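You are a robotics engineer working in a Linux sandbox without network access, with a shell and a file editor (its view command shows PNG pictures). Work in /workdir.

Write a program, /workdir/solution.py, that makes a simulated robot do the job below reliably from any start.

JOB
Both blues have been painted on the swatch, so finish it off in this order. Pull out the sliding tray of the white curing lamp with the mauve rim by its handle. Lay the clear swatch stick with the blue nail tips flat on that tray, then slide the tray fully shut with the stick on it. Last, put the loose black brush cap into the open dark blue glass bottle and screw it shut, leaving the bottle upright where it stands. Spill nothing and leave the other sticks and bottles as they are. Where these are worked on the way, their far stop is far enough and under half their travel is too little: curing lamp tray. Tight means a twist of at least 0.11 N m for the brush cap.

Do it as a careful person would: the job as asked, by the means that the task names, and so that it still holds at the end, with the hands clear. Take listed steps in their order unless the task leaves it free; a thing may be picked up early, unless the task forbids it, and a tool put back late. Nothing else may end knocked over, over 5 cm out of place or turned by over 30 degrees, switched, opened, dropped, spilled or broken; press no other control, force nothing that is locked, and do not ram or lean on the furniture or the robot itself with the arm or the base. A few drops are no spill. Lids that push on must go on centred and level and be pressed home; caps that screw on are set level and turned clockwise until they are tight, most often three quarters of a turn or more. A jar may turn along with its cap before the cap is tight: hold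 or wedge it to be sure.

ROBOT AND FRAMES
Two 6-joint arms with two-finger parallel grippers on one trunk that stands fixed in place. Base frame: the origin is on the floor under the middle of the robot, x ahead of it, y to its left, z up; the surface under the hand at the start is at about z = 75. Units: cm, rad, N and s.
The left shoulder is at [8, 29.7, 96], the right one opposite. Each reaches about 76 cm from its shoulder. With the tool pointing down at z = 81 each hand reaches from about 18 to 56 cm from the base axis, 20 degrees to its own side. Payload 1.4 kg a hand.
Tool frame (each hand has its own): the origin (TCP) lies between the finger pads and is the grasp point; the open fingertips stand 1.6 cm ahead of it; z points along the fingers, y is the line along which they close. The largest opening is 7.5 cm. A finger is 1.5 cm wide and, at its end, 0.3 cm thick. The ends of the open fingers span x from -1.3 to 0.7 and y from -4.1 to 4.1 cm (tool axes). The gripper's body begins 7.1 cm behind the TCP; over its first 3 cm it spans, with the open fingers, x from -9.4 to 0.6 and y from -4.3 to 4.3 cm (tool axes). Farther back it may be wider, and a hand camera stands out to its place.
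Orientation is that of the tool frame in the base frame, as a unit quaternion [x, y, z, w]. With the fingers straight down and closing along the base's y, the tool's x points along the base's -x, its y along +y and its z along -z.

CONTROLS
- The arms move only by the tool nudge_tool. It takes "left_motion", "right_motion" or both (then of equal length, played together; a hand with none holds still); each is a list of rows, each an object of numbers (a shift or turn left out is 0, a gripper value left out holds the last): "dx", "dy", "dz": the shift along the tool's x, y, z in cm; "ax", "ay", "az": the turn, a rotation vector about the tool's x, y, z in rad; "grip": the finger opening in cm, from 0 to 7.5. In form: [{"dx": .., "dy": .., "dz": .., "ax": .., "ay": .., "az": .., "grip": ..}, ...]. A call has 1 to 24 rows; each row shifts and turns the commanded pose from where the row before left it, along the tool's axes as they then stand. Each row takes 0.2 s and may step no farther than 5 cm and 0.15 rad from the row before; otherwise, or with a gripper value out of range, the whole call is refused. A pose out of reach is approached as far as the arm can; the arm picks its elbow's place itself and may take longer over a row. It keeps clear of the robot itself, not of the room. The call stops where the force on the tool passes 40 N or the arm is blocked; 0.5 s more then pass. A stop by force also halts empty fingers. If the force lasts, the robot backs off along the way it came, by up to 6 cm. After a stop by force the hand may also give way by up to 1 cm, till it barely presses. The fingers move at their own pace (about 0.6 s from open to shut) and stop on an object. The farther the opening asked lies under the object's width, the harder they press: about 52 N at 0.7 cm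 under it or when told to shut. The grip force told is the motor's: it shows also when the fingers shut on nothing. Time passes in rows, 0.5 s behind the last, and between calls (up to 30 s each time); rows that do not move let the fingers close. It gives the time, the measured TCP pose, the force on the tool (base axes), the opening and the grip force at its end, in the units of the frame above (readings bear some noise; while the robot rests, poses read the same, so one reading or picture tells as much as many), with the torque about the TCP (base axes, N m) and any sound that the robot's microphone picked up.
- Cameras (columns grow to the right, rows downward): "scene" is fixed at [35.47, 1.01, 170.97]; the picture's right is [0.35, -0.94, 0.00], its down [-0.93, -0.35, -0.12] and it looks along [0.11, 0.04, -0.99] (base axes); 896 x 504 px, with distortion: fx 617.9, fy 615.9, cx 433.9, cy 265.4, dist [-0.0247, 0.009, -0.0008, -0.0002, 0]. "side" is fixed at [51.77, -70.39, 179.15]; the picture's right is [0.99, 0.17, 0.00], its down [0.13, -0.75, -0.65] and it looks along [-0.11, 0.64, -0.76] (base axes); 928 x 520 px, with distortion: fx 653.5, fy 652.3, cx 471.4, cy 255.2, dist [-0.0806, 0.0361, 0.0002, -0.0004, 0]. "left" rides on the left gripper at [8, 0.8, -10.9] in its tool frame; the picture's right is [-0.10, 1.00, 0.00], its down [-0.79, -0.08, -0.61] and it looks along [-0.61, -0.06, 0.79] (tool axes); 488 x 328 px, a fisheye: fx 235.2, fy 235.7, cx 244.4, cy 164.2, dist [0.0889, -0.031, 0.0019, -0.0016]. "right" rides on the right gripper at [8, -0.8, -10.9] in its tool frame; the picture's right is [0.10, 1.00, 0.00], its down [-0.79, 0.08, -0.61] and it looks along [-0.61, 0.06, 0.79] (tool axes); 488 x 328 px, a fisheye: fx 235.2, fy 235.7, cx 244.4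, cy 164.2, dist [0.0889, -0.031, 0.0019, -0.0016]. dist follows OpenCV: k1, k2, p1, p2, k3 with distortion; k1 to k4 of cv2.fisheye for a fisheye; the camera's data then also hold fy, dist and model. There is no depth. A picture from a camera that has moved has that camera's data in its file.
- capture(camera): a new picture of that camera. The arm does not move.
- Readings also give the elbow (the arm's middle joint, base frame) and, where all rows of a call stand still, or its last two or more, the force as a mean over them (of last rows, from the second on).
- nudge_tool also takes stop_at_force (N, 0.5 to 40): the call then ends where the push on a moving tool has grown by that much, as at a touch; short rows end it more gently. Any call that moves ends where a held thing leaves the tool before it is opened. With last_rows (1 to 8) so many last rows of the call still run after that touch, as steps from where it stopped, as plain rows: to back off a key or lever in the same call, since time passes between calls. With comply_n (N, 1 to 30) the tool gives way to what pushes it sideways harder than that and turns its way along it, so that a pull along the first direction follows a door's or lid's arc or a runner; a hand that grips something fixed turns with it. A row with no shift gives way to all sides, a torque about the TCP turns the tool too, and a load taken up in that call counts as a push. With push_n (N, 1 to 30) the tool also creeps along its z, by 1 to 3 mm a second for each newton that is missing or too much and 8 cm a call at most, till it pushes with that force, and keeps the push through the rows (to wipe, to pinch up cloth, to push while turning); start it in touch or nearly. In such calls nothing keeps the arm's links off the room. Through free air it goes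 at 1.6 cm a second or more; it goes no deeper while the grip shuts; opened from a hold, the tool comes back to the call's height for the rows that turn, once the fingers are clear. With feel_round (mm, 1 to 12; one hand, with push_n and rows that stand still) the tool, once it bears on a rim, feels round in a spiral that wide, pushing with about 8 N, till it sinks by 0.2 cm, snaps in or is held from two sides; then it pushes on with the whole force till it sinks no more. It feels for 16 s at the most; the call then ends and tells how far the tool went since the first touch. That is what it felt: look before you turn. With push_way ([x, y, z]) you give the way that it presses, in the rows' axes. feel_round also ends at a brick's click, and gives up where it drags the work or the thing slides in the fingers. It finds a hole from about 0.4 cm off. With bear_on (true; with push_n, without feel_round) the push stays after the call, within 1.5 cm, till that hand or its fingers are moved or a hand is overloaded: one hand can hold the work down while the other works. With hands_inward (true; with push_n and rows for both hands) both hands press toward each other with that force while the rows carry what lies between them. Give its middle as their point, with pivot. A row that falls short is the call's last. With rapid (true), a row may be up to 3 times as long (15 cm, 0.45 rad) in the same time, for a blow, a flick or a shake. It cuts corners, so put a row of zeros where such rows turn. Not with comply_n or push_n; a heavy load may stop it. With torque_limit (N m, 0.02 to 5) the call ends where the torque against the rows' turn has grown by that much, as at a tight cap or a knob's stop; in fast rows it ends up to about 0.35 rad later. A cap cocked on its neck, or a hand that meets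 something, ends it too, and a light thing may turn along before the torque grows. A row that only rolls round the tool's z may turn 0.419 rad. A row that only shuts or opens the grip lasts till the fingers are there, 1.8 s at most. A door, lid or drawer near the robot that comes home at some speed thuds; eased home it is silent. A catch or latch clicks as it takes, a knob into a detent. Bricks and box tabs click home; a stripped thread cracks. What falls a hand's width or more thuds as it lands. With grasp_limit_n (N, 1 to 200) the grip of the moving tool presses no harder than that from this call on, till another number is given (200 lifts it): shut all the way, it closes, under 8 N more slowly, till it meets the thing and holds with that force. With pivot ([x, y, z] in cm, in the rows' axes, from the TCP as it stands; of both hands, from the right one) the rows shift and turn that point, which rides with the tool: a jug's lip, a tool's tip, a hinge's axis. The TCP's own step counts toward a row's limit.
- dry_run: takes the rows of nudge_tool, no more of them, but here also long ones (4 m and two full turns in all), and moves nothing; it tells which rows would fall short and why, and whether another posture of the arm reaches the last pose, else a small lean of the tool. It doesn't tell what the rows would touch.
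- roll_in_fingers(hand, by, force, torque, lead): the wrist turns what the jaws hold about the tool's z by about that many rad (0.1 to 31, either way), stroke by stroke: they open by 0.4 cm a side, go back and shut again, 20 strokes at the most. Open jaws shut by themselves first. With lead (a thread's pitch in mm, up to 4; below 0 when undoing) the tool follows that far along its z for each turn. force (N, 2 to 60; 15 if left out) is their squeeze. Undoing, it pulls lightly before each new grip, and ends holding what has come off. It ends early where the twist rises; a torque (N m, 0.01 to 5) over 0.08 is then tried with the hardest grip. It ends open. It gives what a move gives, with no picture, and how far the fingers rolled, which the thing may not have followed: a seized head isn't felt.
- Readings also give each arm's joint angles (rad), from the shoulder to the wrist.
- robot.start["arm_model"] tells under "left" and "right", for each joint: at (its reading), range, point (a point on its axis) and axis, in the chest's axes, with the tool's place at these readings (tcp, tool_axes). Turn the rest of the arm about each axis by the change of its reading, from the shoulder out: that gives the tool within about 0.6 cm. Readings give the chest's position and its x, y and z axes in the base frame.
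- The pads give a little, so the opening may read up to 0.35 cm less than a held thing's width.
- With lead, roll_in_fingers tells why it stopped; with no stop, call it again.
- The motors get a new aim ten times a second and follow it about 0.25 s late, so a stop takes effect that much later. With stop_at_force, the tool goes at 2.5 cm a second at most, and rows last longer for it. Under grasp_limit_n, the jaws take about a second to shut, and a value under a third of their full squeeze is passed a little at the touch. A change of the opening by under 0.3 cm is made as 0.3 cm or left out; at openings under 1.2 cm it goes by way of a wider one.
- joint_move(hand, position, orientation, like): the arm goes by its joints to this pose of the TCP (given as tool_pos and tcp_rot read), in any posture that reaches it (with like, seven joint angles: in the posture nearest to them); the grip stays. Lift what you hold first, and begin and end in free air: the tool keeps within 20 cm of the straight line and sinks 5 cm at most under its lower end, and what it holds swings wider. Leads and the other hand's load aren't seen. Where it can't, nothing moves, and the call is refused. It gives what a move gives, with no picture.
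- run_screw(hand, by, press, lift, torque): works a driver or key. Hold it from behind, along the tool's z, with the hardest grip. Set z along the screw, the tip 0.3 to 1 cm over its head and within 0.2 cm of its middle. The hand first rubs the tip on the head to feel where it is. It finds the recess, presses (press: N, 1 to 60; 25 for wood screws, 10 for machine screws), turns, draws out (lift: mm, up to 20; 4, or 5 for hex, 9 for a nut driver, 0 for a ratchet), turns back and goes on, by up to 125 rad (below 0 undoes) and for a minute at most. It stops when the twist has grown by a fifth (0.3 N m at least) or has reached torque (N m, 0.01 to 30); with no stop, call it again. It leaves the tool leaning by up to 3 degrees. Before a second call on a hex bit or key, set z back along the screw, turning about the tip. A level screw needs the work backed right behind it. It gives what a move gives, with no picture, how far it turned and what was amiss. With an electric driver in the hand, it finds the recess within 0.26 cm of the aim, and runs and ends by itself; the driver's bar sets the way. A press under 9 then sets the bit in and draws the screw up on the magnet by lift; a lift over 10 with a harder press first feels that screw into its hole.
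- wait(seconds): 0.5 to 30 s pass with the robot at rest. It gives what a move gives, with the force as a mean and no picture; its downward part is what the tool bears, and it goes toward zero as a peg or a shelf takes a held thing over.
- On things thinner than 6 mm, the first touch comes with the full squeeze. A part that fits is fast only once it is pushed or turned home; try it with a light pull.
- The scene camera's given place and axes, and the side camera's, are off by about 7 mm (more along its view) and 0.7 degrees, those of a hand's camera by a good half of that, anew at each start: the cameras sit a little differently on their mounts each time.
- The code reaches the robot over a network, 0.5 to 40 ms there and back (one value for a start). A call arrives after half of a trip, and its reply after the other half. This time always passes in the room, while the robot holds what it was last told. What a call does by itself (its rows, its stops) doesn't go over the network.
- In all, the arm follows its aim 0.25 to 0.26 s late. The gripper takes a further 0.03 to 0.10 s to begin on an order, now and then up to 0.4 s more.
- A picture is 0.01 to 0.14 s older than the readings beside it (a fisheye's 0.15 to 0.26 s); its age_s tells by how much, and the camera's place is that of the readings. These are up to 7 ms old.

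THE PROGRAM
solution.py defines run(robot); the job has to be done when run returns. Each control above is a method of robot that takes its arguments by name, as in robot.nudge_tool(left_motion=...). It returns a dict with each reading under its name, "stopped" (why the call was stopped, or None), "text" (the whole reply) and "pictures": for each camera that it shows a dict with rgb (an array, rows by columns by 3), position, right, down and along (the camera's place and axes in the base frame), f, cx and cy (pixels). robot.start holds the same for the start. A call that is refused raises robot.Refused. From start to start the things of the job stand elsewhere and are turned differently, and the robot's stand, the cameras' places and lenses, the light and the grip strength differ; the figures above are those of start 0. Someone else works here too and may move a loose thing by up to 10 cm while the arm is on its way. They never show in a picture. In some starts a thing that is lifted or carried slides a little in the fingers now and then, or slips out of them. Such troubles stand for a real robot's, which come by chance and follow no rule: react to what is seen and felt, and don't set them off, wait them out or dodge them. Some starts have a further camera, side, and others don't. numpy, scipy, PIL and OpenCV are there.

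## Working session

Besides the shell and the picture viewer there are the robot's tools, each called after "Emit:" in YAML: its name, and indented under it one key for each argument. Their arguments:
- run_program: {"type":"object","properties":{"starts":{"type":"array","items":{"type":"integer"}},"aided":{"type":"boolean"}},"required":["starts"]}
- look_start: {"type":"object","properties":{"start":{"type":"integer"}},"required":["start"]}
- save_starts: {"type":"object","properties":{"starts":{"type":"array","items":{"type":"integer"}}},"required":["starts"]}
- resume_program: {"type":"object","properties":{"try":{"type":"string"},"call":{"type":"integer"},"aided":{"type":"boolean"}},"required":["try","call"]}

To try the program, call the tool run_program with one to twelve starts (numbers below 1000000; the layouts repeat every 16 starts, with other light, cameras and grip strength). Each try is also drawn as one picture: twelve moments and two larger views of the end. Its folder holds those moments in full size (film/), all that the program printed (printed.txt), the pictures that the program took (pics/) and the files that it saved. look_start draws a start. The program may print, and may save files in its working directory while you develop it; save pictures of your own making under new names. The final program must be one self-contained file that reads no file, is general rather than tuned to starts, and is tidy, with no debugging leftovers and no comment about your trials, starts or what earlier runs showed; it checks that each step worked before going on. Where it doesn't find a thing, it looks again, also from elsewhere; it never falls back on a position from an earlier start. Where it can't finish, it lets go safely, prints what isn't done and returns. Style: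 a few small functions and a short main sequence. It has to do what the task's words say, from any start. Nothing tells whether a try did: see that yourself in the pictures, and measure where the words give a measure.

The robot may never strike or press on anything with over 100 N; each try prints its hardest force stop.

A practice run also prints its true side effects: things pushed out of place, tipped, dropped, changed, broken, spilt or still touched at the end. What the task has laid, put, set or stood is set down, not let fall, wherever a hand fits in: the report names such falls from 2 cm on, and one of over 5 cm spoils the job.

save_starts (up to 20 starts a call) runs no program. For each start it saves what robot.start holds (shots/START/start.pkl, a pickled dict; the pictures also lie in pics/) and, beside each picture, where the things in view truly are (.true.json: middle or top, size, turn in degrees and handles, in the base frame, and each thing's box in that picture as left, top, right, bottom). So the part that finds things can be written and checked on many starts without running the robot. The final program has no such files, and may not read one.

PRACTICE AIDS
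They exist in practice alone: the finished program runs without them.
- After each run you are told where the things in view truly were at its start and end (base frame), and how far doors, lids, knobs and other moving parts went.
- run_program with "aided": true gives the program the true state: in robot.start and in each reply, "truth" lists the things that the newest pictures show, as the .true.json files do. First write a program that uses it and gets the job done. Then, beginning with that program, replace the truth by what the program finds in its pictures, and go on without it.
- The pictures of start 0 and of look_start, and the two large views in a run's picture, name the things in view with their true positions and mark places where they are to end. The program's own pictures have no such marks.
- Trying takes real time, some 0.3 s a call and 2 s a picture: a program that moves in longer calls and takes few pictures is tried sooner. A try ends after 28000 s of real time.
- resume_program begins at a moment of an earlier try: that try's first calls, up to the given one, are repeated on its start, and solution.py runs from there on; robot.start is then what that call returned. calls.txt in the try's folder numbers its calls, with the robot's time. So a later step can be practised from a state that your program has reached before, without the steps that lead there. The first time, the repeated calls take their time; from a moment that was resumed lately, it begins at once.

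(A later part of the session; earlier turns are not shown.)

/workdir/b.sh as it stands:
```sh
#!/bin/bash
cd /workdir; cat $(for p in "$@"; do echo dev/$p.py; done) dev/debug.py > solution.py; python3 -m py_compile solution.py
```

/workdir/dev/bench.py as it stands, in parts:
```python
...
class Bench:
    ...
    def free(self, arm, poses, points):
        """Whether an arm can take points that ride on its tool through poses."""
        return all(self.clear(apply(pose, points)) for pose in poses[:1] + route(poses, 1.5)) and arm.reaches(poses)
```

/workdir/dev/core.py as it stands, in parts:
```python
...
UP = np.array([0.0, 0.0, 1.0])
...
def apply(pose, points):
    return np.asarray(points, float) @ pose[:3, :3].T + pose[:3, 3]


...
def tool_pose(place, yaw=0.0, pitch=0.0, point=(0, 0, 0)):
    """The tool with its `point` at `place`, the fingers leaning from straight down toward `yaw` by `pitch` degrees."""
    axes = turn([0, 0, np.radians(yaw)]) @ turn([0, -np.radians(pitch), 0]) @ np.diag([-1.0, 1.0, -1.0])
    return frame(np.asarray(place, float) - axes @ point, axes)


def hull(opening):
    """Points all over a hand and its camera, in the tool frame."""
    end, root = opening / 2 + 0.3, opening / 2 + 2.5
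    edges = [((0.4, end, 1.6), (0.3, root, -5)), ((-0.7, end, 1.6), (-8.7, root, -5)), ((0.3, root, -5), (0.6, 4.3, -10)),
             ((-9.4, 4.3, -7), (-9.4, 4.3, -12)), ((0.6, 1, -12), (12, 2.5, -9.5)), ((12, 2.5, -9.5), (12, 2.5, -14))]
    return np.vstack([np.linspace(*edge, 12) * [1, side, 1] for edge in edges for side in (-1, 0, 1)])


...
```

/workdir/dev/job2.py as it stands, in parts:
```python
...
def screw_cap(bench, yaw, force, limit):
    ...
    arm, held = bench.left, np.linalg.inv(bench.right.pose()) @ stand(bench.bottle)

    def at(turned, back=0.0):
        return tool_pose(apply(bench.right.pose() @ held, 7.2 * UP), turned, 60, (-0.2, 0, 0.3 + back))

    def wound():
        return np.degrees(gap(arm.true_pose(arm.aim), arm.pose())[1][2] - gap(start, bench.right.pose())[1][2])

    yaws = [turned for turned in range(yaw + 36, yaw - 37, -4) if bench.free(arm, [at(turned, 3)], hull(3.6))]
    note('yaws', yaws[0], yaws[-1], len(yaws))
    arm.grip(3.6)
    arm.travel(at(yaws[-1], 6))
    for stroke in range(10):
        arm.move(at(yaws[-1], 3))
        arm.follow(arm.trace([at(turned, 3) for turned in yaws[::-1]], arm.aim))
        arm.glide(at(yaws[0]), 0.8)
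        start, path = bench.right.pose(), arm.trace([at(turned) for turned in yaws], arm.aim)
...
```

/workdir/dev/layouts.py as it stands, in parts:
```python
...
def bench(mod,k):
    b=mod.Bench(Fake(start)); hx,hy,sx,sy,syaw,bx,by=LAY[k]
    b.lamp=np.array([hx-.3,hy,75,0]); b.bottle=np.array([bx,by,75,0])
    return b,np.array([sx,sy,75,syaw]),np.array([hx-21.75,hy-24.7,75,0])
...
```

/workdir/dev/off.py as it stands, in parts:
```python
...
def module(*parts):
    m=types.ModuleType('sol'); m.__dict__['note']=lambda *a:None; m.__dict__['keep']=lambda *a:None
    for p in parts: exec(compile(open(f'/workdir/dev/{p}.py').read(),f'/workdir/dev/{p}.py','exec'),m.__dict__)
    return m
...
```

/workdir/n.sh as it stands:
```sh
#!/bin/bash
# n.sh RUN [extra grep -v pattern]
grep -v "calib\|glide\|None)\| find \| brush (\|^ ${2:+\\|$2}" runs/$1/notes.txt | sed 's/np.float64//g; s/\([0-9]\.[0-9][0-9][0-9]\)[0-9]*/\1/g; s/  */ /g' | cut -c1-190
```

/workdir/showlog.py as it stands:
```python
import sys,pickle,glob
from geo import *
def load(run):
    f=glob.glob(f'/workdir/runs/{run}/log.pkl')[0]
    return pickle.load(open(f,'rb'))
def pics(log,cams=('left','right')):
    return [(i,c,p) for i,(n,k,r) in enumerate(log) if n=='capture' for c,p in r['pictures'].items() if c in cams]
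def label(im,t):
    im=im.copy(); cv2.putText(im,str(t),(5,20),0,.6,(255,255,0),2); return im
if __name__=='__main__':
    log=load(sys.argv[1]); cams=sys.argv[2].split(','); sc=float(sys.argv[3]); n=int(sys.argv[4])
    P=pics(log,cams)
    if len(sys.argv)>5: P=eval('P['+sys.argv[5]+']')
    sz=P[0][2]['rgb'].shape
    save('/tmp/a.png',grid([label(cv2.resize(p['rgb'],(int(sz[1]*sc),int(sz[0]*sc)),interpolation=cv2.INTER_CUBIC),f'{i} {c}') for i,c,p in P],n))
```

```bash
cd /workdir && cat dev/see.py dev/calib.py
```

```text
# ---------------------------------------------------------------- finding things

def rod(a, b, radius):
    """The corners of a cylinder from a to b."""
    across = np.linalg.svd([np.subtract(b, a)])[2][1:]
    angles = np.linspace(0, 2 * np.pi, 24, endpoint=False)
    ring = radius * np.c_[np.cos(angles), np.sin(angles)] @ across
    return np.vstack([ring + a, ring + b])


def slab(xs, ys, zs):
    return np.array([[x, y, z] for x in xs for y in ys for z in zs], float)


# Each shape lists convex parts with their colours. Its frame stands on the ground under it, with x along its yaw.
HANDLE_SHAPE = [("mauve", rod((0, -2.95, 1.5), (0, 2.95, 1.5), 0.35)), ("mauve", slab((2.05, 2.5), (-7.7, 7.7), (1.0, 1.8))),
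          *[("mauve", rod((0, y, 1.5), (2.1, y, 1.5), 0.35)) for y in (-2.95, 2.95)]]
RIM_SHAPE = [*[("mauve", slab((2.95, 3.15), (8.5 * side, 10.05 * side), (0.75, 7.2))) for side in (-1, 1)],
       ("mauve", np.vstack([slab((2.95, 3.15), (-y, y), (z,)) for y, z in ((9.9, 6.95), (9.0, 8.4), (7.0, 9.2))]))]
STICK_SHAPE = [("navy", slab((-2.3, -0.14), (-0.5, 0.5), (0.3, 0.4))), ("cyan", slab((1.06, 3.22), (-0.5, 0.5), (0.3, 0.4)))]
CAP_SHAPE = [("black", rod((-1.85, 0, 0.95), (1.85, 0, 0.95), 0.92)), ("navy", rod((1.85, 0, 0.95), (4.15, 0, 0.95), 0.22)),
       ("black", rod((4.15, 0, 0.95), (5.1, 0, 0.95), 0.17))]
BOTTLE_SHAPE = [("polish", rod((0, 0, 2.4), (0, 0, 2.7), 1.35))]
TOP_SHAPE = [("navy", rod((0, 0, -0.01), (0, 0, 0), 0.72))]
GLINT = {"black": 0.4, "polish": 1.2}       # half the width of the highlights that hide a colour


def ramp(values, low, high):
    return np.clip((values - low) / (high - low), 0, 1)


def colours(picture):
    """How surely each pixel has each colour, judged against the grey of the table top."""
    table = np.dstack([*np.meshgrid(np.arange(24, 56, 0.5), np.arange(-25, 35, 0.5)), np.full((120, 64), TABLE)])
    seen = picture.sample(picture.rgb, table)[picture.sample(picture.clear, table) > 0.99]
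    grey = np.median(seen if len(seen) > 50 else picture.rgb.reshape(-1, 3), axis=0)
    red, green, blue = np.moveaxis(np.log((cv2.GaussianBlur(np.float32(picture.rgb), (0, 0), 0.6) + 6) / np.float32(grey + 6)), -1, 0)
    bluish, greenish = ramp(blue - red, 0.2, 0.6), ramp((green - red) / np.maximum(blue - red, 0.1), 0.35, 0.55)
    dark = ramp(-(red + green) / 2, 0.45, 0.9)
    return {"navy": bluish * (1 - greenish), "cyan": bluish * greenish, "polish": bluish * (1 - greenish),
            "black": dark * (1 - bluish),
            "mauve": ramp((red + blue) / 2 - green, 0.04, 0.12) * ramp(abs(blue - red), 0.3, 0.2) * (1 - dark)}


def stand(place):
    """The frame of a place, which is x, y, the ground's z, and the yaw in degrees."""
    return frame(place[:3], turn([0, 0, np.radians(place[3])]))


def disc(radius):
    return cv2.getStructuringElement(cv2.MORPH_ELLIPSE, (int(radius) * 2 + 1,) * 2)


def outlines(shape, place, eye, level):
    """The parts of a shape at a place as an eye sees them on a level plane, from that place."""
    for colour, corners in shape:
        ways = apply(stand(place), corners) - eye
        yield colour, (eye + ways * (level - eye[2]) / np.minimum(ways[:, 2:], -1))[:, :2] - place[:2]


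def match(picture, shape, place, reach, spins, pixel):
    """Where a shape fits a picture best within `reach` of a place, and how well, from 0 to 1."""
    eye, level = picture.pose[:3, 3], place[2] + np.mean([corners[:, 2].mean() for _, corners in shape])
    half = int(min(max(np.hypot(*points.T).max() for _, points in outlines(shape, place, eye, level)) + 1.5, 20) / pixel)
    steps = np.arange(-half - int(reach / pixel), half + int(reach / pixel) + 1) * pixel
    plane = np.dstack([*np.meshgrid(place[0] + steps, place[1] + steps), np.full((len(steps),) * 2, level)])
    steep = np.linalg.norm(plane - eye, axis=-1)[half:-half, half:-half] < 1.7 * (eye[2] - level)
    seen = {colour: cv2.morphologyEx(picture.sample(picture.colours[colour] * picture.clear, plane), cv2.MORPH_CLOSE,
                                     disc(GLINT.get(colour, 0) / pixel)) for colour in dict(shape)}
    best = -1, place
    for spin in spins:
        drawn, scores = {colour: np.zeros((2 * half + 1,) * 2, np.float32) for colour in seen}, np.float32(steep)
        for colour, points in outlines(shape, place + [0, 0, 0, spin], eye, level):
            cv2.fillConvexPoly(drawn[colour], cv2.convexHull(np.int32((points / pixel + half) * 16)), 1, shift=4)
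        for colour, mask in drawn.items():
            shared, around = (cv2.matchTemplate(seen[colour], area, cv2.TM_CCORR) for area in (mask, cv2.dilate(mask, disc(1 / pixel))))
            scores *= np.maximum(2 * shared / (around + mask.sum() + 1), 0) ** (1 / len(seen))
        _, score, _, (u, v) = cv2.minMaxLoc(cv2.GaussianBlur(scores, (0, 0), 1))
        if score > best[0]:
            best = score, place + [steps[half + u], steps[half + v], 0, spin]
    return best


def locate(picture, shape, place, reach, swing=180):
    """Look for a shape within `reach` cm and `swing` degrees of a place. Gives the fit, from 0 to 1, and the place."""
    if not hasattr(picture, "colours"):
        picture.colours = colours(picture)
    place = np.array(place, float)
    for most, widest, step, pixel in ((99, 180, 10, 0.25), (3, 10, 5, 0.2), (0.8, 6, 2, 0.08), (0.25, 1.5, 0.5, 0.04)):
        turns = min(swing, widest) // step
        score, place = match(picture, shape, place, min(reach, most), np.arange(-turns, turns + 1) * step, pixel)
        if score < 0.3:
            break
    return score, place


def brush_offset(picture, neck):
    """How a picture from the side shows the upright brush against the bottle whose neck is at about `neck`.

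    Gives the line of sight, the tip's offset from the neck across it and upward, and the stem's lean. None if either is hidden.
    """
    sight = neck - picture.pose[:3, 3]
    sight /= np.hypot(*sight[:2])
    pixel, squash = 0.03, 2.5 / np.hypot(*(neck - picture.pose[:3, 3])[:2]) - sight[2]
    across, up = np.meshgrid(np.arange(-4, 4, pixel), np.arange(-5.5, 6.5, pixel))
    rgb = picture.sample(np.float32(picture.rgb), neck + across[..., None] * np.cross(UP, sight) + up[..., None] * UP)
    red, green, blue = np.moveaxis(rgb / np.median(rgb, axis=(0, 1)) + 0.05, -1, 0)
    v, u = np.mgrid[-90:91, -60:61] * pixel

    def fit(image, depth, allowed, part=1):
        """The best allowed place of a figure, given by how deep each point lies in it."""
        edge = (np.tanh(depth / 0.11) - np.tanh(depth / 0.3)) * part
        _, score, _, spot = cv2.minMaxLoc(cv2.filter2D(image, -1, (edge - edge.mean()) / abs(edge).sum()) * allowed)
        return score, across[spot[::-1]], up[spot[::-1]]

    polish = fit(blue - red, 1.3 - np.hypot(u, v / squash), up < -1)
    glass = fit(np.log(green / red), 0.6 - abs(u), np.hypot(across - polish[1], 3 * (up - polish[2] - 2.55)) < 0.3, abs(v) < 0.45)
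    tip, lean = max((fit(blue - red - 2 * green, np.minimum(0.2 - abs(u - lean * v), v), up > polish[2] + 2), lean)
                    for lean in np.arange(-0.4, 0.41, 0.01))
    stem = (abs(across - tip[1] - lean * (up - tip[2])) < 0.1) & (abs(up - tip[2] - 1.7) < 0.5)
    note('brush', polish, glass, (np.log(blue / red)[stem].mean(),), lean)
    if polish[0] < 0.04 or not stem.any() or np.log(blue / red)[stem].mean() < 0.2:
        return None
    return sight, tip[1] - glass[1] - 0.05, tip[2] - polish[2] - 2.9, lean


# ---------------------------------------------------------------- calibration

SURVEY = {"right": [(34, -10, 89, -25, -30), (50, -5, 93, 15, 22), (39, -16, 93, 90, 10),
                    (35, -7, 91, 22, 32), (35, -21, 89, -80, 10), (36, -4, 90, -72, -40)],
          "left": [(34, 14, 92, 90, -42), (38, 10, 90, 35, 34), (55, 14, 93, -14, 20),
                   (33, -5, 90, 14, 0), (36, 14, 93, -65, 35), (34, 15, 90, -60, -15)]}
FINGERTIP = np.array([0.4, 0.2, 1.6])      # the corner that a hand camera sees, its y counted from the pad


def texture(rgb, blur):
    lab = cv2.cvtColor(np.float32(rgb) / 255, cv2.COLOR_RGB2Lab)
    return cv2.GaussianBlur(lab, (0, 0), blur) - cv2.GaussianBlur(lab, (0, 0), 4 * blur)


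def peak(scores):
    """The best place in a map of match scores, from its middle, with a matrix that weighs a miss. None if there is none."""
    _, best, _, (u, v) = cv2.minMaxLoc(scores)
    if best < 0.6 or min(u, v) == 0 or max(u, v) == len(scores) - 1:
        return None
    near = scores[v - 1:v + 2, u - 1:u + 2].astype(float)
    mixed = (near[0, 2] + near[2, 0] - near[0, 0] - near[2, 2]) / 4
    curve = np.array([[2 * best - near[1, 0] - near[1, 2], mixed], [mixed, 2 * best - near[0, 1] - near[2, 1]]])
    sharp, ways = np.linalg.eigh(curve)
    if sharp[0] <= 1e-6:
        return None
    offset = np.linalg.solve(curve, [near[1, 2] - near[1, 0], near[2, 1] - near[0, 1]]) / 2
    sharp[sharp < 0.15 * sharp[1]] = 0
    return np.array([u, v]) - len(scores) // 2 + np.clip(offset, -1, 1), (ways * np.sqrt(sharp / (1.03 - best))).T


def tie_points(picture, other, half, search, blur):
    """Patches of the table top that a hand's picture shares with another picture."""
    height, width = picture.clear.shape
    pixels = np.dstack(np.meshgrid(np.arange(width), np.arange(height))).astype(float)
    table = picture.hit(picture.rays(pixels), TABLE)
    usable = (other.sample(other.clear, table) * picture.clear > 0.99) & (table[..., 0] > 20)
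    usable &= np.linalg.norm(table - picture.pose[:3, 3], axis=-1) < 55
    expected, reach = texture(other.sample(other.rgb, table), blur), half + search
    seen = cv2.copyMakeBorder(texture(picture.rgb, blur), *[reach] * 4, cv2.BORDER_CONSTANT)
    ties = []
    for v in range(half, height - half, half + 2):
        for u in range(half, width - half, half + 2):
            patch = np.s_[v - half:v + half + 1, u - half:u + half + 1]
            if usable[patch].all() and expected[patch].std() > 0.25:
                found = peak(cv2.matchTemplate(seen[v:v + 2 * reach + 1, u:u + 2 * reach + 1], expected[patch], cv2.TM_CCOEFF_NORMED))
                if found:
                    ties.append((table[v, u], pixels[v, u] + found[0], found[1] * 2 * blur))
    if len(ties) < 8:
        return None
    points, found, weights = map(np.array, zip(*ties))
    return picture, other, (points - other.pose[:3, 3]) @ other.pose[:3, :3], found, weights


def find_fingers(arm, pictures):
    """Mask the open fingers in a hand's pictures; give their tips in the tool frame and in the pictures."""
    light = np.percentile([picture.rgb.mean(2) for picture in pictures], 60, axis=0).astype(np.float32)
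    tips = FINGERTIP * [[1, -1, 1], [1, 1, 1]] + np.outer([-0.5, 0.5], [0, arm.read("opening"), 0])
    pixels = []
    for u, v in pictures[0].project(apply(pictures[0].pose @ np.linalg.inv(arm.camera), tips)).astype(int):
        window = cv2.resize(light[v - 25:v + 25, u - 25:u + 25], None, fx=4, fy=4, interpolation=cv2.INTER_CUBIC)
        limit = (np.median(window[:40]) + np.percentile(window, 4)) / 2
        _, parts, stats, _ = cv2.connectedComponentsWithStats(np.uint8(window < limit))
        rows, columns = np.nonzero(parts == 1 + stats[1:, 4].argmax())
        pixels.append(np.array([columns[rows < rows.min() + 8].mean(), rows.min()]) / 4 + [u - 25.4, v - 25.4])
    arm.clear[:] = cv2.erode(np.float32(light > 0.55 * np.median(light[:120])), np.ones((7, 7)))
    return tips, np.array(pixels)


def calibrate(arms, scene, shots):
    """Find the arms' joint offsets and all cameras' places from how their pictures fit together on the table top.

    Gives the share of the hands' pictures that agree with the result.
    """
    own = [[shot for shot in shots if shot.arm is arm] for arm in arms]
    fingers = [find_fingers(arm, pictures) for arm, pictures in zip(arms, own)]
    pairs = [(shot, scene) for shot in shots] + [pair for pictures in own for pair in zip(pictures, pictures[-1:] + pictures)]
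    pairs += list(zip(*own))
    spread = np.r_[Arm.SPREAD, Arm.SPREAD, 0.7, 0.7, 1.2, [0.012] * 3]

    def misses(errors, ties):
        *own_errors, mount = np.split(errors * spread, [15, 30])
        for arm, values in zip(arms, own_errors):
            arm.assume(values)
        scene.pose = scene.told @ frame(mount[:3], turn(mount[3:]))
        for shot in shots:
            shot.pose = shot.arm.true_pose(shot.angles, shot.way) @ shot.arm.camera
        return [np.einsum("nij,nj->ni", weights, picture.project(other.hit(rays, TABLE)) - found)
                for picture, other, rays, found, weights in ties]

    def cost(errors, ties, scale):
        miss = np.vstack(misses(errors, ties))
        size = np.linalg.norm(miss, axis=1, keepdims=True) / scale + 1e-9
        tips = [pictures[0].project(apply(pictures[0].pose @ np.linalg.inv(arm.camera), points)) - pixels
                for arm, pictures, (points, pixels) in zip(arms, own, fingers)]
        return np.r_[(0.3 * miss * np.sqrt(np.log1p(size ** 2)) / size).ravel(), 2 * np.ravel(tips), errors]

    errors = np.zeros(36)
    for half, search, blur, scales in ((20, 32, 2.0, (20, 6)), (14, 12, 1.5, (3,)), (10, 4, 1.2, (1,))):
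        ties = [tie for pair in pairs if (tie := tie_points(*pair, half, search, blur))]
        if not ties:
            return 0.0
        for scale in scales:
            errors = least_squares(cost, errors, args=(ties, scale), max_nfev=12, ftol=1e-4).x
    note('calib', errors[:15], errors[15:30], errors[30:])
    agreeing = [(np.linalg.norm(miss, axis=1) < 1.5).sum() for miss in misses(errors, ties)]
    return np.mean([sum(count for count, tie in zip(agreeing, ties) if shot in tie[:2]) > 40 for shot in shots])
```

```bash
cd /workdir && ./n.sh 030_start16 'settle\|lower' ; ./n.sh 030_start21 'settle\|lower\|side'; cat dev/off.py dev/layouts.py dev/win.py dev/mc_stick.py
```

```text
65 approach brush cap 0.747 [ 39.75 -10.42 75. -0.5 ] [ 39.54 -10.5 75. -0.5 ]
72 touch [-0.09 -0.12 0.12] [-5. -4.3 7.2]
73 took 1.76 14.0 [0.31 0.19 0.16]
85 side -120 22 0 ((-0.199), (2.620), (-0.009))
90 side -40 20 -35 ((-0.199), (2.560), (3.330e-16))
90 miss [-0.22 -0.03 0.63] offset [-0.26 -0.05 2.6 ] lean -0.494
90 TRUE measured cap [46.0, 1.3, 86.2] 89.8 2 -179.0 bottle [46.3, 1.4, 77.6] 0 -166.0
103 side -110 25 0 ((0.099), (0.610), (3.330e-16))
108 side -40 20 -35 ((0.099), (0.940), (3.330e-16))
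108 miss [-0.03 0.01 -0.01] offset [0.12 0.03 0.77] lean 2.091e-16
108 TRUE measured cap [46.4, 1.4, 84.4] 88.0 1 -179.0 bottle [46.3, 1.4, 77.6] 0 -166.0
119 depth 0.628 [0. 0. 0.]
131 depth 0.755 [0.1 0. 0. ]
148 depth 4.798 [-0.1 -0. -0. ]
149 TRUE inserted cap [46.2, 1.3, 79.7] 83.2 1 -180.0 bottle [46.3, 1.4, 77.7] 1 -166.0
155 hold 3.16
156 TRUE held cap [46.0, 1.3, 79.6] 83.1 0 -180.0 bottle [46.0, 1.3, 77.6] 0 -166.0
65 approach brush cap 0.544 [ 40.42 -20.3 75. -181.5 ] [ 40. -20.09 75. -2. ]
78 approach brush cap 0.767 [ 40.1 -20.25 75. 0. ] [ 40. -20.09 75. -2. ]
85 touch [0.19 0.08 0.01] [-2.9 -0.7 8.8]
86 took 1.77 13.7 [0.39 0.1 0.02]
109 miss [-0. 0.04 0.26] offset [-0. 0.09 2.27] lean -0.988
109 TRUE measured cap [31.4, -14.2, 86.1] 89.6 1 -180.0 bottle [31.5, -14.3, 77.6] 0 -42.0
123 miss [-0.06 0.02 -0.03] offset [-0.11 0.03 0.61] lean 0.102
123 TRUE measured cap [31.4, -14.3, 84.4] 87.9 1 -180.0 bottle [31.5, -14.3, 77.6] 0 -42.0
135 depth 4.761 [0. 0. 0.]
136 TRUE inserted cap [31.5, -14.3, 79.6] 83.2 1 179.0 bottle [31.5, -14.2, 77.7] 1 -42.0
142 hold 3.07
143 TRUE held cap [31.4, -14.2, 79.6] 83.1 0 -179.0 bottle [31.4, -14.2, 77.6] 0 -40.0
import sys,pickle,types,glob; sys.path.insert(0,'/workdir')
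import numpy as np
np.set_printoptions(precision=2,suppress=True,linewidth=170)
def module(*parts):
    m=types.ModuleType('sol'); m.__dict__['note']=lambda *a:None; m.__dict__['keep']=lambda *a:None
    for p in parts: exec(compile(open(f'/workdir/dev/{p}.py').read(),f'/workdir/dev/{p}.py','exec'),m.__dict__)
    return m
class Fake:
    def __init__(s,start): s.start=start
import sys,time; sys.path.insert(0,'/workdir')
from dev.off import *
from showlog import load
LAY=[(61.8,14.5,45.8,19.4,-151,46.3,1.4),(61.8,4.5,30.8,6.5,-102,32,-10.4),(61.8,9.5,32.1,6.1,-165,43.3,-6.2),(61.8,14.5,35.1,25.3,-42,39.4,-16.6),(61.8,9.5,34,10.5,149,31.8,-7.5),(61.8,4.5,28.2,13.2,93,31.5,-14.3),(61.8,14.5,35.9,24.7,13,39.3,-1.8),(61.8,9.5,38.2,20.4,-88,36.6,-9.5),(56.8,9.5,25.8,4,-41,32.8,-10.2),(56.8,9.5,23.9,11.5,34,35.9,-10.5),(61.8,4.5,47,8.5,-5,38.9,-9.5),(56.8,4.5,38.9,11,16,30.9,-24.7),(61.8,9.5,46.4,11.6,104,35.9,-4.1),(61.8,9.5,44.6,18.4,121,37.5,-18.3),(61.8,9.5,27.3,14.4,125,40.8,-3.5),(56.8,9.5,39.5,5.4,152,42.4,-20.7)]
start=load('014_start0')[0][2]
def bench(mod,k):
    b=mod.Bench(Fake(start)); hx,hy,sx,sy,syaw,bx,by=LAY[k]
    b.lamp=np.array([hx-.3,hy,75,0]); b.bottle=np.array([bx,by,75,0])
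    return b,np.array([sx,sy,75,syaw]),np.array([hx-21.75,hy-24.7,75,0])
def yp(T): return '%.0f/%.0f'%(np.degrees(np.arctan2(-T[0,1],T[1,1])),np.degrees(np.arctan2(-T[2,0],-T[2,2])))
import sys; sys.path.insert(0,'/workdir')
from dev.layouts import *
mod=module('core','calib','see','bench','job1'); UP=mod.UP
def rng(ys): return (ys[0],ys[-1],len(ys)) if ys else None
for k in range(16):
    b,_,_=bench(mod,k); r,l=b.right,b.left; B=b.bottle[:3].copy(); b.bottle=b.bottle+[0,300,0,0]
    hold=lambda y:mod.tool_pose(B+3.2*UP,y,-48,[-.2,0,1])
    yr=[y for y in range(-130,-20,5) if b.free(r,[mod.shifted(hold(y),5*UP),hold(y)],mod.hull(5))]
    out=[]
    for p in (60,45):
        at=lambda y:mod.tool_pose(B+7*UP,y,p,[-.2,0,.3])
        out.append(rng([y for y in range(-160,40,5) if b.free(l,[mod.shifted(at(y),2*UP),at(y)],mod.hull(3))]))
    print(k,B[:2],'right',rng(yr),'left',out)
import sys,re; sys.path.insert(0,'/workdir')
from dev.layouts import *
from itertools import product
mod=module('core','calib','see','bench','job1')
rng=np.random.default_rng(int(sys.argv[1]))
for k in range(int(sys.argv[1]),16,2):
  for rep in range(4):
    b,place,_=bench(mod,k)
    for a in b.arms: a.assume(rng.normal(size=15)*a.SPREAD*.7)
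    if rep:
        while True:
            ang=rng.uniform(0,360); p=place+np.r_[rng.uniform(3,10)*mod.heading(ang),rng.normal()*25]
            pts=mod.apply(mod.stand(p),mod.slab(np.linspace(-6.3,6.3,9),(-1,1),(.2,)))
            if p[0]>22 and b.clear(pts): break
        place=p
    t0=time.time(); b.pulled=12
    inway=not b.clear(mod.apply(mod.stand(place),mod.slab(np.linspace(-6.3,6.3,9),(-1,1),(.2,))))
    direct=None if inway else mod.stick_plan(b,place)
    res='direct'
    if direct is None:
        b.pulled=0 if inway else 12
        goals=[np.array([x,b.lamp[1]+14,75,yaw+flip]) for x,yaw,flip in product((36,32),(-70,-90),(0,180))]
        P=next(mod.carries(b,b.left,mod.STICK,place,(20,5,-10,-22,-33),goals),None)
        res='FAIL' if P is None else 'stage '+yp(P[0])
    print(k,rep,place[[0,1,3]],'inway'*inway,res,'%.1fs'%(time.time()-t0),flush=True)
```

```bash
cd /workdir && cat > dev/win2.py <<'EOF'
import sys; sys.path.insert(0,'/workdir')
from dev.layouts import *
mod=module('core','calib','see','bench','job1'); UP=mod.UP
def rng(ys): return (ys[0],ys[-1],len(ys)) if ys else None
for k in range(16):
    b,_,_=bench(mod,k); r,l=b.right,b.left; B=b.bottle[:3].copy()
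    at=lambda y,back:mod.tool_pose(B+7.2*UP,y,60,[-.2,0,.3+back])
    ys=[y for y in range(-39,-112,-4) if b.free(l,[at(y,3),at(y,0)],mod.hull(3.6))]
    hold=mod.tool_pose(B+2.9*UP,-75,-47,(-.2,0,.9))
    H=mod.apply(hold,mod.hull(3.2))
    d=[np.linalg.norm(mod.apply(at(y,0),mod.hull(3.6))[:,None]-H,axis=-1).min() for y in (-39,-75,-111)]
    print(k,B[:2],rng(ys),np.round(d,2), mod.apply(at(-75,0),mod.hull(3.6))[:,2].min())
EOF
python3 dev/win2.py
```

```text
0 [46.3  1.4] (-39, -111, 19) [1.2  1.01 1.2 ] 76.53449007382986
1 [ 32.  -10.4] (-43, -111, 18) [1.2  1.01 1.2 ] 76.53449007382986
2 [43.3 -6.2] (-39, -111, 19) [1.2  1.01 1.2 ] 76.53449007382986
3 [ 39.4 -16.6] (-39, -111, 19) [1.2  1.01 1.2 ] 76.53449007382986
4 [31.8 -7.5] (-47, -111, 17) [1.2  1.01 1.2 ] 76.53449007382986
5 [ 31.5 -14.3] (-47, -111, 17) [1.2  1.01 1.2 ] 76.53449007382986
6 [39.3 -1.8] (-39, -111, 19) [1.2  1.01 1.2 ] 76.53449007382986
7 [36.6 -9.5] (-39, -111, 19) [1.2  1.01 1.2 ] 76.53449007382986
8 [ 32.8 -10.2] (-39, -111, 19) [1.2  1.01 1.2 ] 76.53449007382986
9 [ 35.9 -10.5] (-39, -111, 19) [1.2  1.01 1.2 ] 76.53449007382986
10 [38.9 -9.5] (-39, -111, 19) [1.2  1.01 1.2 ] 76.53449007382986
11 [ 30.9 -24.7] (-51, -111, 16) [1.2  1.01 1.2 ] 76.53449007382986
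12 [35.9 -4.1] (-39, -111, 19) [1.2  1.01 1.2 ] 76.53449007382986
13 [ 37.5 -18.3] (-39, -111, 19) [1.2  1.01 1.2 ] 76.53449007382986
14 [40.8 -3.5] (-39, -111, 19) [1.2  1.01 1.2 ] 76.53449007382986
15 [ 42.4 -20.7] (-39, -107, 18) [1.2  1.01 1.2 ] 76.53449007382986
```

```bash
cd /workdir && sed -i 's/bench.free(arm, \[at(turned, 3)\], hull(3.6))/bench.free(arm, [at(turned, 3), at(turned)], hull(3.6))/' dev/job2.py && ./b.sh core calib see bench job1 job2 e13
```

```text
(no output)
```

Emit:
run_program:
  starts: [16,21]
  aided: true

```text
start 16: the program ran to its end; ended at 545 s after 466 calls; force stops 0; side effects: none; picture: runs/031_start16/film.png
truly, at the start (base frame, cm): curing lamp tray middle [70.7, 14.5, 76.2], slid to 0.0 (shut 0.0, open 12.5); blue swatch stick middle [45.8, 19.4, 75.2], turned -151.0 degrees; curing lamp bed top [72.0, 14.5, 76.2], turned -90.0 degrees; blue polish bottle middle [46.3, 1.4, 77.6], turned -166.0 degrees; brush cap middle [41.7, -10.2, 75.9], turned -90.0 degrees; practice tip stick middle [51.3, 40.3, 75.2], turned -90.0 degrees; practice tip stick middle [54.4, 40.2, 75.2], turned -92.0 degrees; thirty second button middle [67.5, 18.1, 84.3], slid to -0.0 (shut 0.0, open 0.2); practice tip stick middle [57.5, 39.0, 75.2], turned -89.0 degrees; sixty second button middle [67.5, 14.5, 84.3], slid to -0.0 (shut 0.0, open 0.2); ninety-nine second button middle [67.5, 10.9, 84.3], slid to -0.0 (shut 0.0, open 0.2); dryer fan middle [67.6, 37.5, 83.2], turned to -0.0 degrees (shut 0.0, open 360.0); yellow swatch stick middle [59.5, -2.4, 75.3], turned 179.0 degrees; nail dryer middle [68.0, 37.5, 79.9], turned -90.0 degrees; brush cap middle [57.8, -22.4, 76.0], turned -47.0 degrees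; gel curing lamp middle [73.0, 14.5, 79.6], turned -90.0 degrees
truly, at the end (base frame, cm): curing lamp tray middle [70.7, 14.5, 76.2], slid to 0.0 (shut 0.0, open 12.5); blue swatch stick middle [45.8, 19.4, 75.2], turned -151.0 degrees; curing lamp bed top [72.0, 14.5, 76.2], turned -90.0 degrees; blue polish bottle middle [45.7, 2.1, 77.6], turned 178.0 degrees; practice tip stick middle [51.3, 40.3, 75.2], turned -90.0 degrees; practice tip stick middle [54.4, 40.2, 75.2], turned -92.0 degrees; purple swatch stick middle [57.6, -43.5, 75.3], turned -178.0 degrees; practice tip stick middle [57.5, 39.0, 75.2], turned -89.0 degrees; pink swatch stick middle [57.8, -37.2, 75.3], turned -179.0 degrees; orange swatch stick middle [58.2, -40.3, 75.3], turned 178.0 degrees; lint-free wipe middle [55.6, -51.6, 75.0], its own corners [[52.2, -48.7, 75.0], [52.8, -54.9, 75.0], [59.0, -54.5, 75.0], [58.4, -48.3, 75.0]], 100% lying open; lint-free wipe middle [53.9, -59.1, 75.0], its own corners [[51.1, -55.6, 75.0], [50.5, -61.8, 75.1], [56.7, -62.6, 75.0], [57.3, -56.4, 75.1]], 100% lying open; brush cap middle [57.8, -22.4, 76.0], turned -47.0 degrees; green swatch stick middle [58.1, -26.3, 75.3], turned -177.0 degrees; dryer fan middle [67.6, 37.5, 83.2], turned to -0.0 degrees (shut 0.0, open 360.0); cleanser dispenser lid middle [68.2, -52.5, 85.0], turned to 0.0 degrees (shut 0.0, open 125.0)
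truly, parts that move: curing lamp tray slides from 0 (shut) to 125 (open) mm: 0 at the start, 0 to 0 on the way, 0 at the end; thirty second button slides from 0 (shut) to 2 (open) mm: -0 at the start, -0 to -0 on the way, -0 at the end; sixty second button slides from 0 (shut) to 2 (open) mm: -0 at the start, -0 to -0 on the way, -0 at the end; ninety-nine second button slides from 0 (shut) to 2 (open) mm: -0 at the start, -0 to -0 on the way, -0 at the end; dryer fan turns from 0 (shut) to 360 (open) degrees: -0 at the start, -0 to -0 on the way, -0 at the end; dryer switch turns from -12 (shut) to 12 (open) degrees: -12 at the start, -12 to -12 on the way, -12 at the end; cleanser dispenser lid turns from 0 (shut) to 125 (open) degrees: 0 at the start, 0 to 0 on the way, 0 at the end

start 21: the program ran to its end; ended at 191 s after 124 calls; force stops 0; side effects: none; picture: runs/031_start21/film.png
truly, at the start (base frame, cm): curing lamp tray middle [70.7, 4.5, 76.2], slid to 0.0 (shut 0.0, open 12.5); blue swatch stick middle [28.2, 13.2, 75.2], turned 93.0 degrees; blue polish bottle middle [31.5, -14.3, 77.6], turned -42.0 degrees; brush cap middle [41.7, -20.2, 75.9], turned -90.0 degrees; yellow swatch stick middle [59.5, -12.4, 75.3], turned 179.0 degrees; practice tip stick middle [51.3, 30.3, 75.2], turned -90.0 degrees; brush cap middle [57.8, -32.4, 76.0], turned -47.0 degrees; practice tip stick middle [54.4, 30.2, 75.2], turned -92.0 degrees; spray bottle middle [61.6, 67.0, 100.5], turned -160.0 degrees; green swatch stick middle [58.1, -36.3, 75.3], turned -177.0 degrees; ninety-nine second button middle [67.5, 0.9, 84.3], slid to -0.0 (shut 0.0, open 0.2); practice tip stick middle [57.5, 29.0, 75.2], turned -89.0 degrees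; sixty second button middle [67.5, 4.5, 84.3], slid to -0.0 (shut 0.0, open 0.2); thirty second button middle [67.5, 8.1, 84.3], slid to -0.0 (shut 0.0, open 0.2); blue gel bottle middle [65.4, -33.9, 77.7], turned -4.0 degrees
truly, at the end (base frame, cm): curing lamp tray middle [70.7, 4.5, 76.2], slid to 0.0 (shut 0.0, open 12.5); blue swatch stick middle [28.2, 13.2, 75.2], turned 93.0 degrees; curing lamp bed top [72.0, 4.5, 76.2], turned -90.0 degrees; blue polish bottle middle [31.5, -14.3, 77.6], turned -42.0 degrees; brush cap middle [41.7, -20.2, 75.9], turned -90.0 degrees; practice tip stick middle [51.3, 30.3, 75.2], turned -90.0 degrees; practice tip stick middle [54.4, 30.2, 75.2], turned -92.0 degrees; brush cap middle [57.8, -32.4, 76.0], turned -47.0 degrees; pink swatch stick middle [57.8, -47.2, 75.3], turned -179.0 degrees; green swatch stick middle [58.1, -36.3, 75.3], turned -177.0 degrees; orange swatch stick middle [58.1, -50.3, 75.3], turned 178.0 degrees; purple swatch stick middle [57.5, -53.5, 75.3], turned -178.0 degrees; practice tip stick middle [57.5, 29.0, 75.2], turned -89.0 degrees; spray bottle middle [61.6, 67.0, 100.5], turned -160.0 degrees; lint-free wipe middle [55.6, -61.6, 75.0], its own corners [[52.2, -58.7, 75.0], [52.8, -64.9, 75.0], [59.0, -64.5, 75.0], [58.4, -58.3, 75.0]], 100% lying open; brush cap middle [68.1, -39.6, 79.3], turned -117.0 degrees
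truly, parts that move: curing lamp tray slides from 0 (shut) to 125 (open) mm: 0 at the start, 0 to 0 on the way, 0 at the end; ninety-nine second button slides from 0 (shut) to 2 (open) mm: -0 at the start, -0 to -0 on the way, -0 at the end; sixty second button slides from 0 (shut) to 2 (open) mm: -0 at the start, -0 to -0 on the way, -0 at the end; thirty second button slides from 0 (shut) to 2 (open) mm: -0 at the start, -0 to -0 on the way, -0 at the end; dryer fan turns from 0 (shut) to 360 (open) degrees: -0 at the start, -0 to -0 on the way, -0 at the end; dryer switch turns from -12 (shut) to 12 (open) degrees: -12 at the start, -12 to -12 on the way, -12 at the end
Traceback (most recent call last):
  File "solution.py", line 1066, in run
    try: _run(_spy)
         ~~~~^^^^^^
  File "solution.py", line 1019, in run
    poses=approach(b,r,CAP,lambda place:next(([g] for g in grasps(b,r,CAP,place,(40,),(0,))),None))
  File "solution.py", line 749, in approach
    raise Failed(f"the {thing.name} doesn't show the same place twice")
<run_path>.Failed: the brush cap doesn't show the same place twice
```

```bash
cd /workdir && ./n.sh 031_start16 'settle\|lower\|side' | tail -n +9 ; ./n.sh 031_start21
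```

```text
131 TRUE inserted cap [46.2, 1.4, 79.6] 83.2 1 -180.0 bottle [46.2, 1.4, 77.7] 1 -166.0
137 hold 3.2
138 TRUE held cap [46.1, 1.4, 79.6] 83.1 0 180.0 bottle [46.1, 1.4, 77.6] 0 -166.0
138 yaws -39 -111 19
149 grip 1.72 [0.1 0. 0.03] [ 0.02 0.01 -0. ]
150 TRUE gripped cap [46.1, 1.5, 79.6] 83.1 0 180.0 bottle [46.1, 1.5, 77.6] 0 -166.0
169 wound 0.2 0.2 -0.1 0.2 -0.2 0.2 0.1 0.0 -0.2 -0.2 -0.3 -0.5 -0.4 -0.6 -0.7 -0.5 -0.6 -0.5 -0.3
169 right -0.0 -0.0 0.0 0.1 0.3 0.2 0.2 0.2 0.2 0.3 0.3 0.3 0.4 0.4 0.4 0.4 0.4 0.4 0.4 [-7.8 -0.1 2.1] [-0.12 0.04 0.03]
170 TRUE turned cap [45.9, 1.6, 79.6] 83.1 1 108.0 bottle [45.9, 1.6, 77.6] 1 -165.0
180 grip 1.76 [-0.01 0.06 0.05] [ 0.01 0.01 -0. ]
181 TRUE gripped cap [45.9, 1.6, 79.6] 83.1 0 108.0 bottle [45.9, 1.6, 77.6] 0 -165.0
200 wound 0.1 0.2 0.7 0.3 0.4 0.6 0.2 0.3 0.5 0.5 0.3 0.5 0.3 0.1 0.2 0.2 0.3 0.3 0.1
200 right -0.1 -0.1 -0.1 0.0 0.0 0.0 0.0 -0.0 -0.0 -0.0 -0.0 -0.0 0.1 0.1 0.1 0.1 0.1 0.2 0.1 [-6.1 -0.5 2.8] [-0.15 0.05 0.06]
201 TRUE turned cap [45.8, 1.7, 79.5] 83.1 1 36.0 bottle [45.8, 1.7, 77.7] 1 -165.0
211 grip 1.68 [-0.06 0.04 -0.05] [ 0.01 0.01 -0.01]
212 TRUE gripped cap [45.8, 1.7, 79.5] 83.1 1 36.0 bottle [45.8, 1.7, 77.7] 1 -165.0
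231 wound 0.4 0.2 0.5 0.5 0.1 0.6 0.4 0.4 0.3 0.2 0.2 0.3 0.3 0.0 -0.1 -0.2 0.1 -0.4 -0.2
231 right -0.1 -0.0 0.0 0.0 0.0 0.0 0.0 0.0 0.0 0.0 0.0 0.1 0.1 0.1 0.2 0.3 0.3 0.3 0.3 [-6.4 -0.3 1.8] [-0.21 0.08 -0.06]
232 TRUE turned cap [45.7, 1.8, 79.5] 83.0 2 -36.0 bottle [45.7, 1.8, 77.7] 2 -165.0
242 grip 1.72 [ 0.14 -0.03 0.24] [ 0.01 0.01 -0.01]
243 TRUE gripped cap [45.7, 1.8, 79.5] 83.0 1 -36.0 bottle [45.7, 1.8, 77.7] 1 -165.0
262 wound 0.2 0.5 0.4 0.1 0.0 -0.1 0.3 0.1 0.1 -0.0 -0.1 -0.1 -0.3 -0.1 -0.3 0.1 -0.0 0.2 0.3
262 right -0.1 -0.1 0.0 0.0 0.0 0.0 0.0 0.0 0.0 0.0 0.0 0.1 0.1 0.1 0.1 0.0 0.1 0.0 0.0 [-10.3 -1. 3.4] [-0.22 -0.07 0.22]
263 TRUE turned cap [45.7, 1.8, 79.4] 83.0 1 -107.0 bottle [45.7, 1.9, 77.7] 1 -165.0
273 grip 1.72 [-0.03 0.08 -0.09] [0. 0. 0.]
274 TRUE gripped cap [45.7, 1.8, 79.4] 83.0 1 -107.0 bottle [45.7, 1.9, 77.6] 1 -165.0
293 wound -0.1 0.1 -0.1 0.2 0.3 0.4 0.1 0.4 0.2 -0.1 -0.1 -0.4 -0.2 0.0 0.1 -0.0 -0.2 -0.2 -0.4
293 right 0.0 -0.1 -0.1 -0.1 -0.1 -0.1 0.0 0.0 0.0 0.0 0.1 0.2 0.2 0.1 0.1 0.1 0.1 0.1 0.1 [-2.6 -1.3 0. ] [-0.2 0.05 -0.06]
294 TRUE turned cap [45.6, 1.9, 79.4] 82.9 1 -179.0 bottle [45.6, 1.9, 77.7] 1 -165.0
304 grip 1.72 [ 0.05 0.02 -0.09] [ 0.02 -0. -0.01]
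305 TRUE gripped cap [45.6, 1.9, 79.4] 82.9 1 -179.0 bottle [45.7, 1.9, 77.7] 1 -165.0
324 wound 0.2 0.2 -0.1 0.1 0.3 0.2 0.5 0.4 -0.2 -0.1 0.2 0.1 -0.2 -0.1 0.1 0.1 0.2 0.0 -0.2
324 right -0.1 -0.0 0.0 0.0 0.0 0.0 -0.0 -0.0 -0.0 -0.1 -0.1 -0.1 -0.0 -0.0 -0.0 -0.1 -0.1 0.0 0.0 [-8.7 -0.7 1.4] [-0.3 -0.06 -0.11]
325 TRUE turned cap [45.6, 1.9, 79.3] 82.9 1 109.0 bottle [45.6, 1.9, 77.7] 1 -165.0
335 grip 1.72 [ 0.05 -0.05 0.15] [-0. -0.01 0. ]
336 TRUE gripped cap [45.6, 1.9, 79.3] 82.9 1 109.0 bottle [45.6, 1.9, 77.7] 1 -165.0
355 wound -0.3 -0.2 -0.4 0.1 -0.3 -0.5 -0.4 -0.2 -0.5 -0.4 -0.5 -0.4 -0.5 -0.2 -0.3 -0.3 -0.4 -0.3 -0.4
355 right 0.1 0.1 0.1 0.1 0.2 0.3 0.3 0.3 0.2 0.2 0.3 0.3 0.3 0.3 0.3 0.3 0.2 0.2 0.2 [-10.4 -0.8 3. ] [-0.35 0.06 0.16]
356 TRUE turned cap [45.5, 2.1, 79.3] 82.8 1 37.0 bottle [45.5, 2.1, 77.6] 1 -165.0
366 grip 1.68 [ 0.11 -0.05 0.1 ] [ 0.02 -0.01 -0.04]
367 TRUE gripped cap [45.5, 2.0, 79.3] 82.8 0 37.0 bottle [45.5, 2.0, 77.6] 1 -165.0
386 wound 0.1 0.1 0.1 -0.0 0.2 0.1 0.2 0.2 0.5 0.7 0.9 1.4 1.4 0.9 1.0 0.7 0.8 0.8 1.2
386 right -0.1 -0.1 0.1 0.1 0.0 0.1 0.0 -0.1 -0.3 -0.3 -0.4 -0.4 -0.5 -0.5 -0.5 -0.5 -0.5 -0.6 -0.6 [-11.4 0. 1.5] [-0.16 0.16 0.12]
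387 TRUE turned cap [45.5, 2.1, 79.2] 82.8 1 -1.0 bottle [45.5, 2.1, 77.6] 0 -166.0
397 grip 1.72 [0.14 0.01 0.04] [ 0.02 -0.01 0. ]
398 TRUE gripped cap [45.5, 2.0, 79.2] 82.7 0 0.0 bottle [45.5, 2.0, 77.6] 0 -166.0
417 wound 0.4 1.0 1.3 1.5 1.8 1.7 1.7 1.6 1.2 1.4 1.1 1.3 1.6 1.4 1.1 1.4 1.1 0.9 0.9
417 right -0.1 -0.1 -0.1 -0.2 -0.2 -0.4 -0.2 -0.2 -0.2 -0.2 -0.2 -0.4 -0.4 -0.4 -0.4 -0.4 -0.3 -0.3 -0.3 [ 0.2 -1.9 0.6] [-0.13 0.24 0.11]
418 TRUE turned cap [45.6, 2.1, 79.2] 82.7 0 -2.0 bottle [45.6, 2.1, 77.6] 0 -167.0
428 grip 1.72 [-0.01 0.05 -0. ] [ 0.01 0. -0. ]
429 TRUE gripped cap [45.6, 2.0, 79.2] 82.7 0 -1.0 bottle [45.6, 2.0, 77.6] 0 -167.0
448 wound 0.0 0.5 0.8 1.2 1.5 1.7 1.3 1.0 1.6 1.5 1.7 1.4 1.1 1.5 1.3 1.4 1.1 1.1 1.2
448 right 0.1 0.0 -0.1 -0.1 -0.2 -0.3 -0.4 -0.2 -0.4 -0.5 -0.4 -0.5 -0.4 -0.4 -0.4 -0.4 -0.4 -0.5 -0.5 [-6.7 0.1 2.1] [-0.04 0.31 0.05]
449 TRUE turned cap [45.8, 2.1, 79.2] 82.8 1 -16.0 bottle [45.8, 2.2, 77.6] 1 178.0
466 TRUE end cap [45.7, 2.1, 79.2] 82.7 0 -16.0 bottle [45.7, 2.1, 77.6] 0 178.0
65 approach brush cap 0.546 [ 40.47 -20.21 75. -179.5 ] [ 39.92 -20. 75. -2. ]
78 approach brush cap 0.543 [ 40.42 -20.21 75. -181.5 ] [ 39.92 -20. 75. -2. ]
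91 approach brush cap 0.544 [ 40.46 -20.25 75. -181.5 ] [ 39.92 -20. 75. -2. ]
104 approach brush cap 0.546 [ 40.47 -20.21 75. -179.5 ] [ 39.92 -20. 75. -2. ]
117 approach brush cap 0.540 [ 40.42 -20.13 75. -176.5 ] [ 39.96 -20. 75. -2. ]
```

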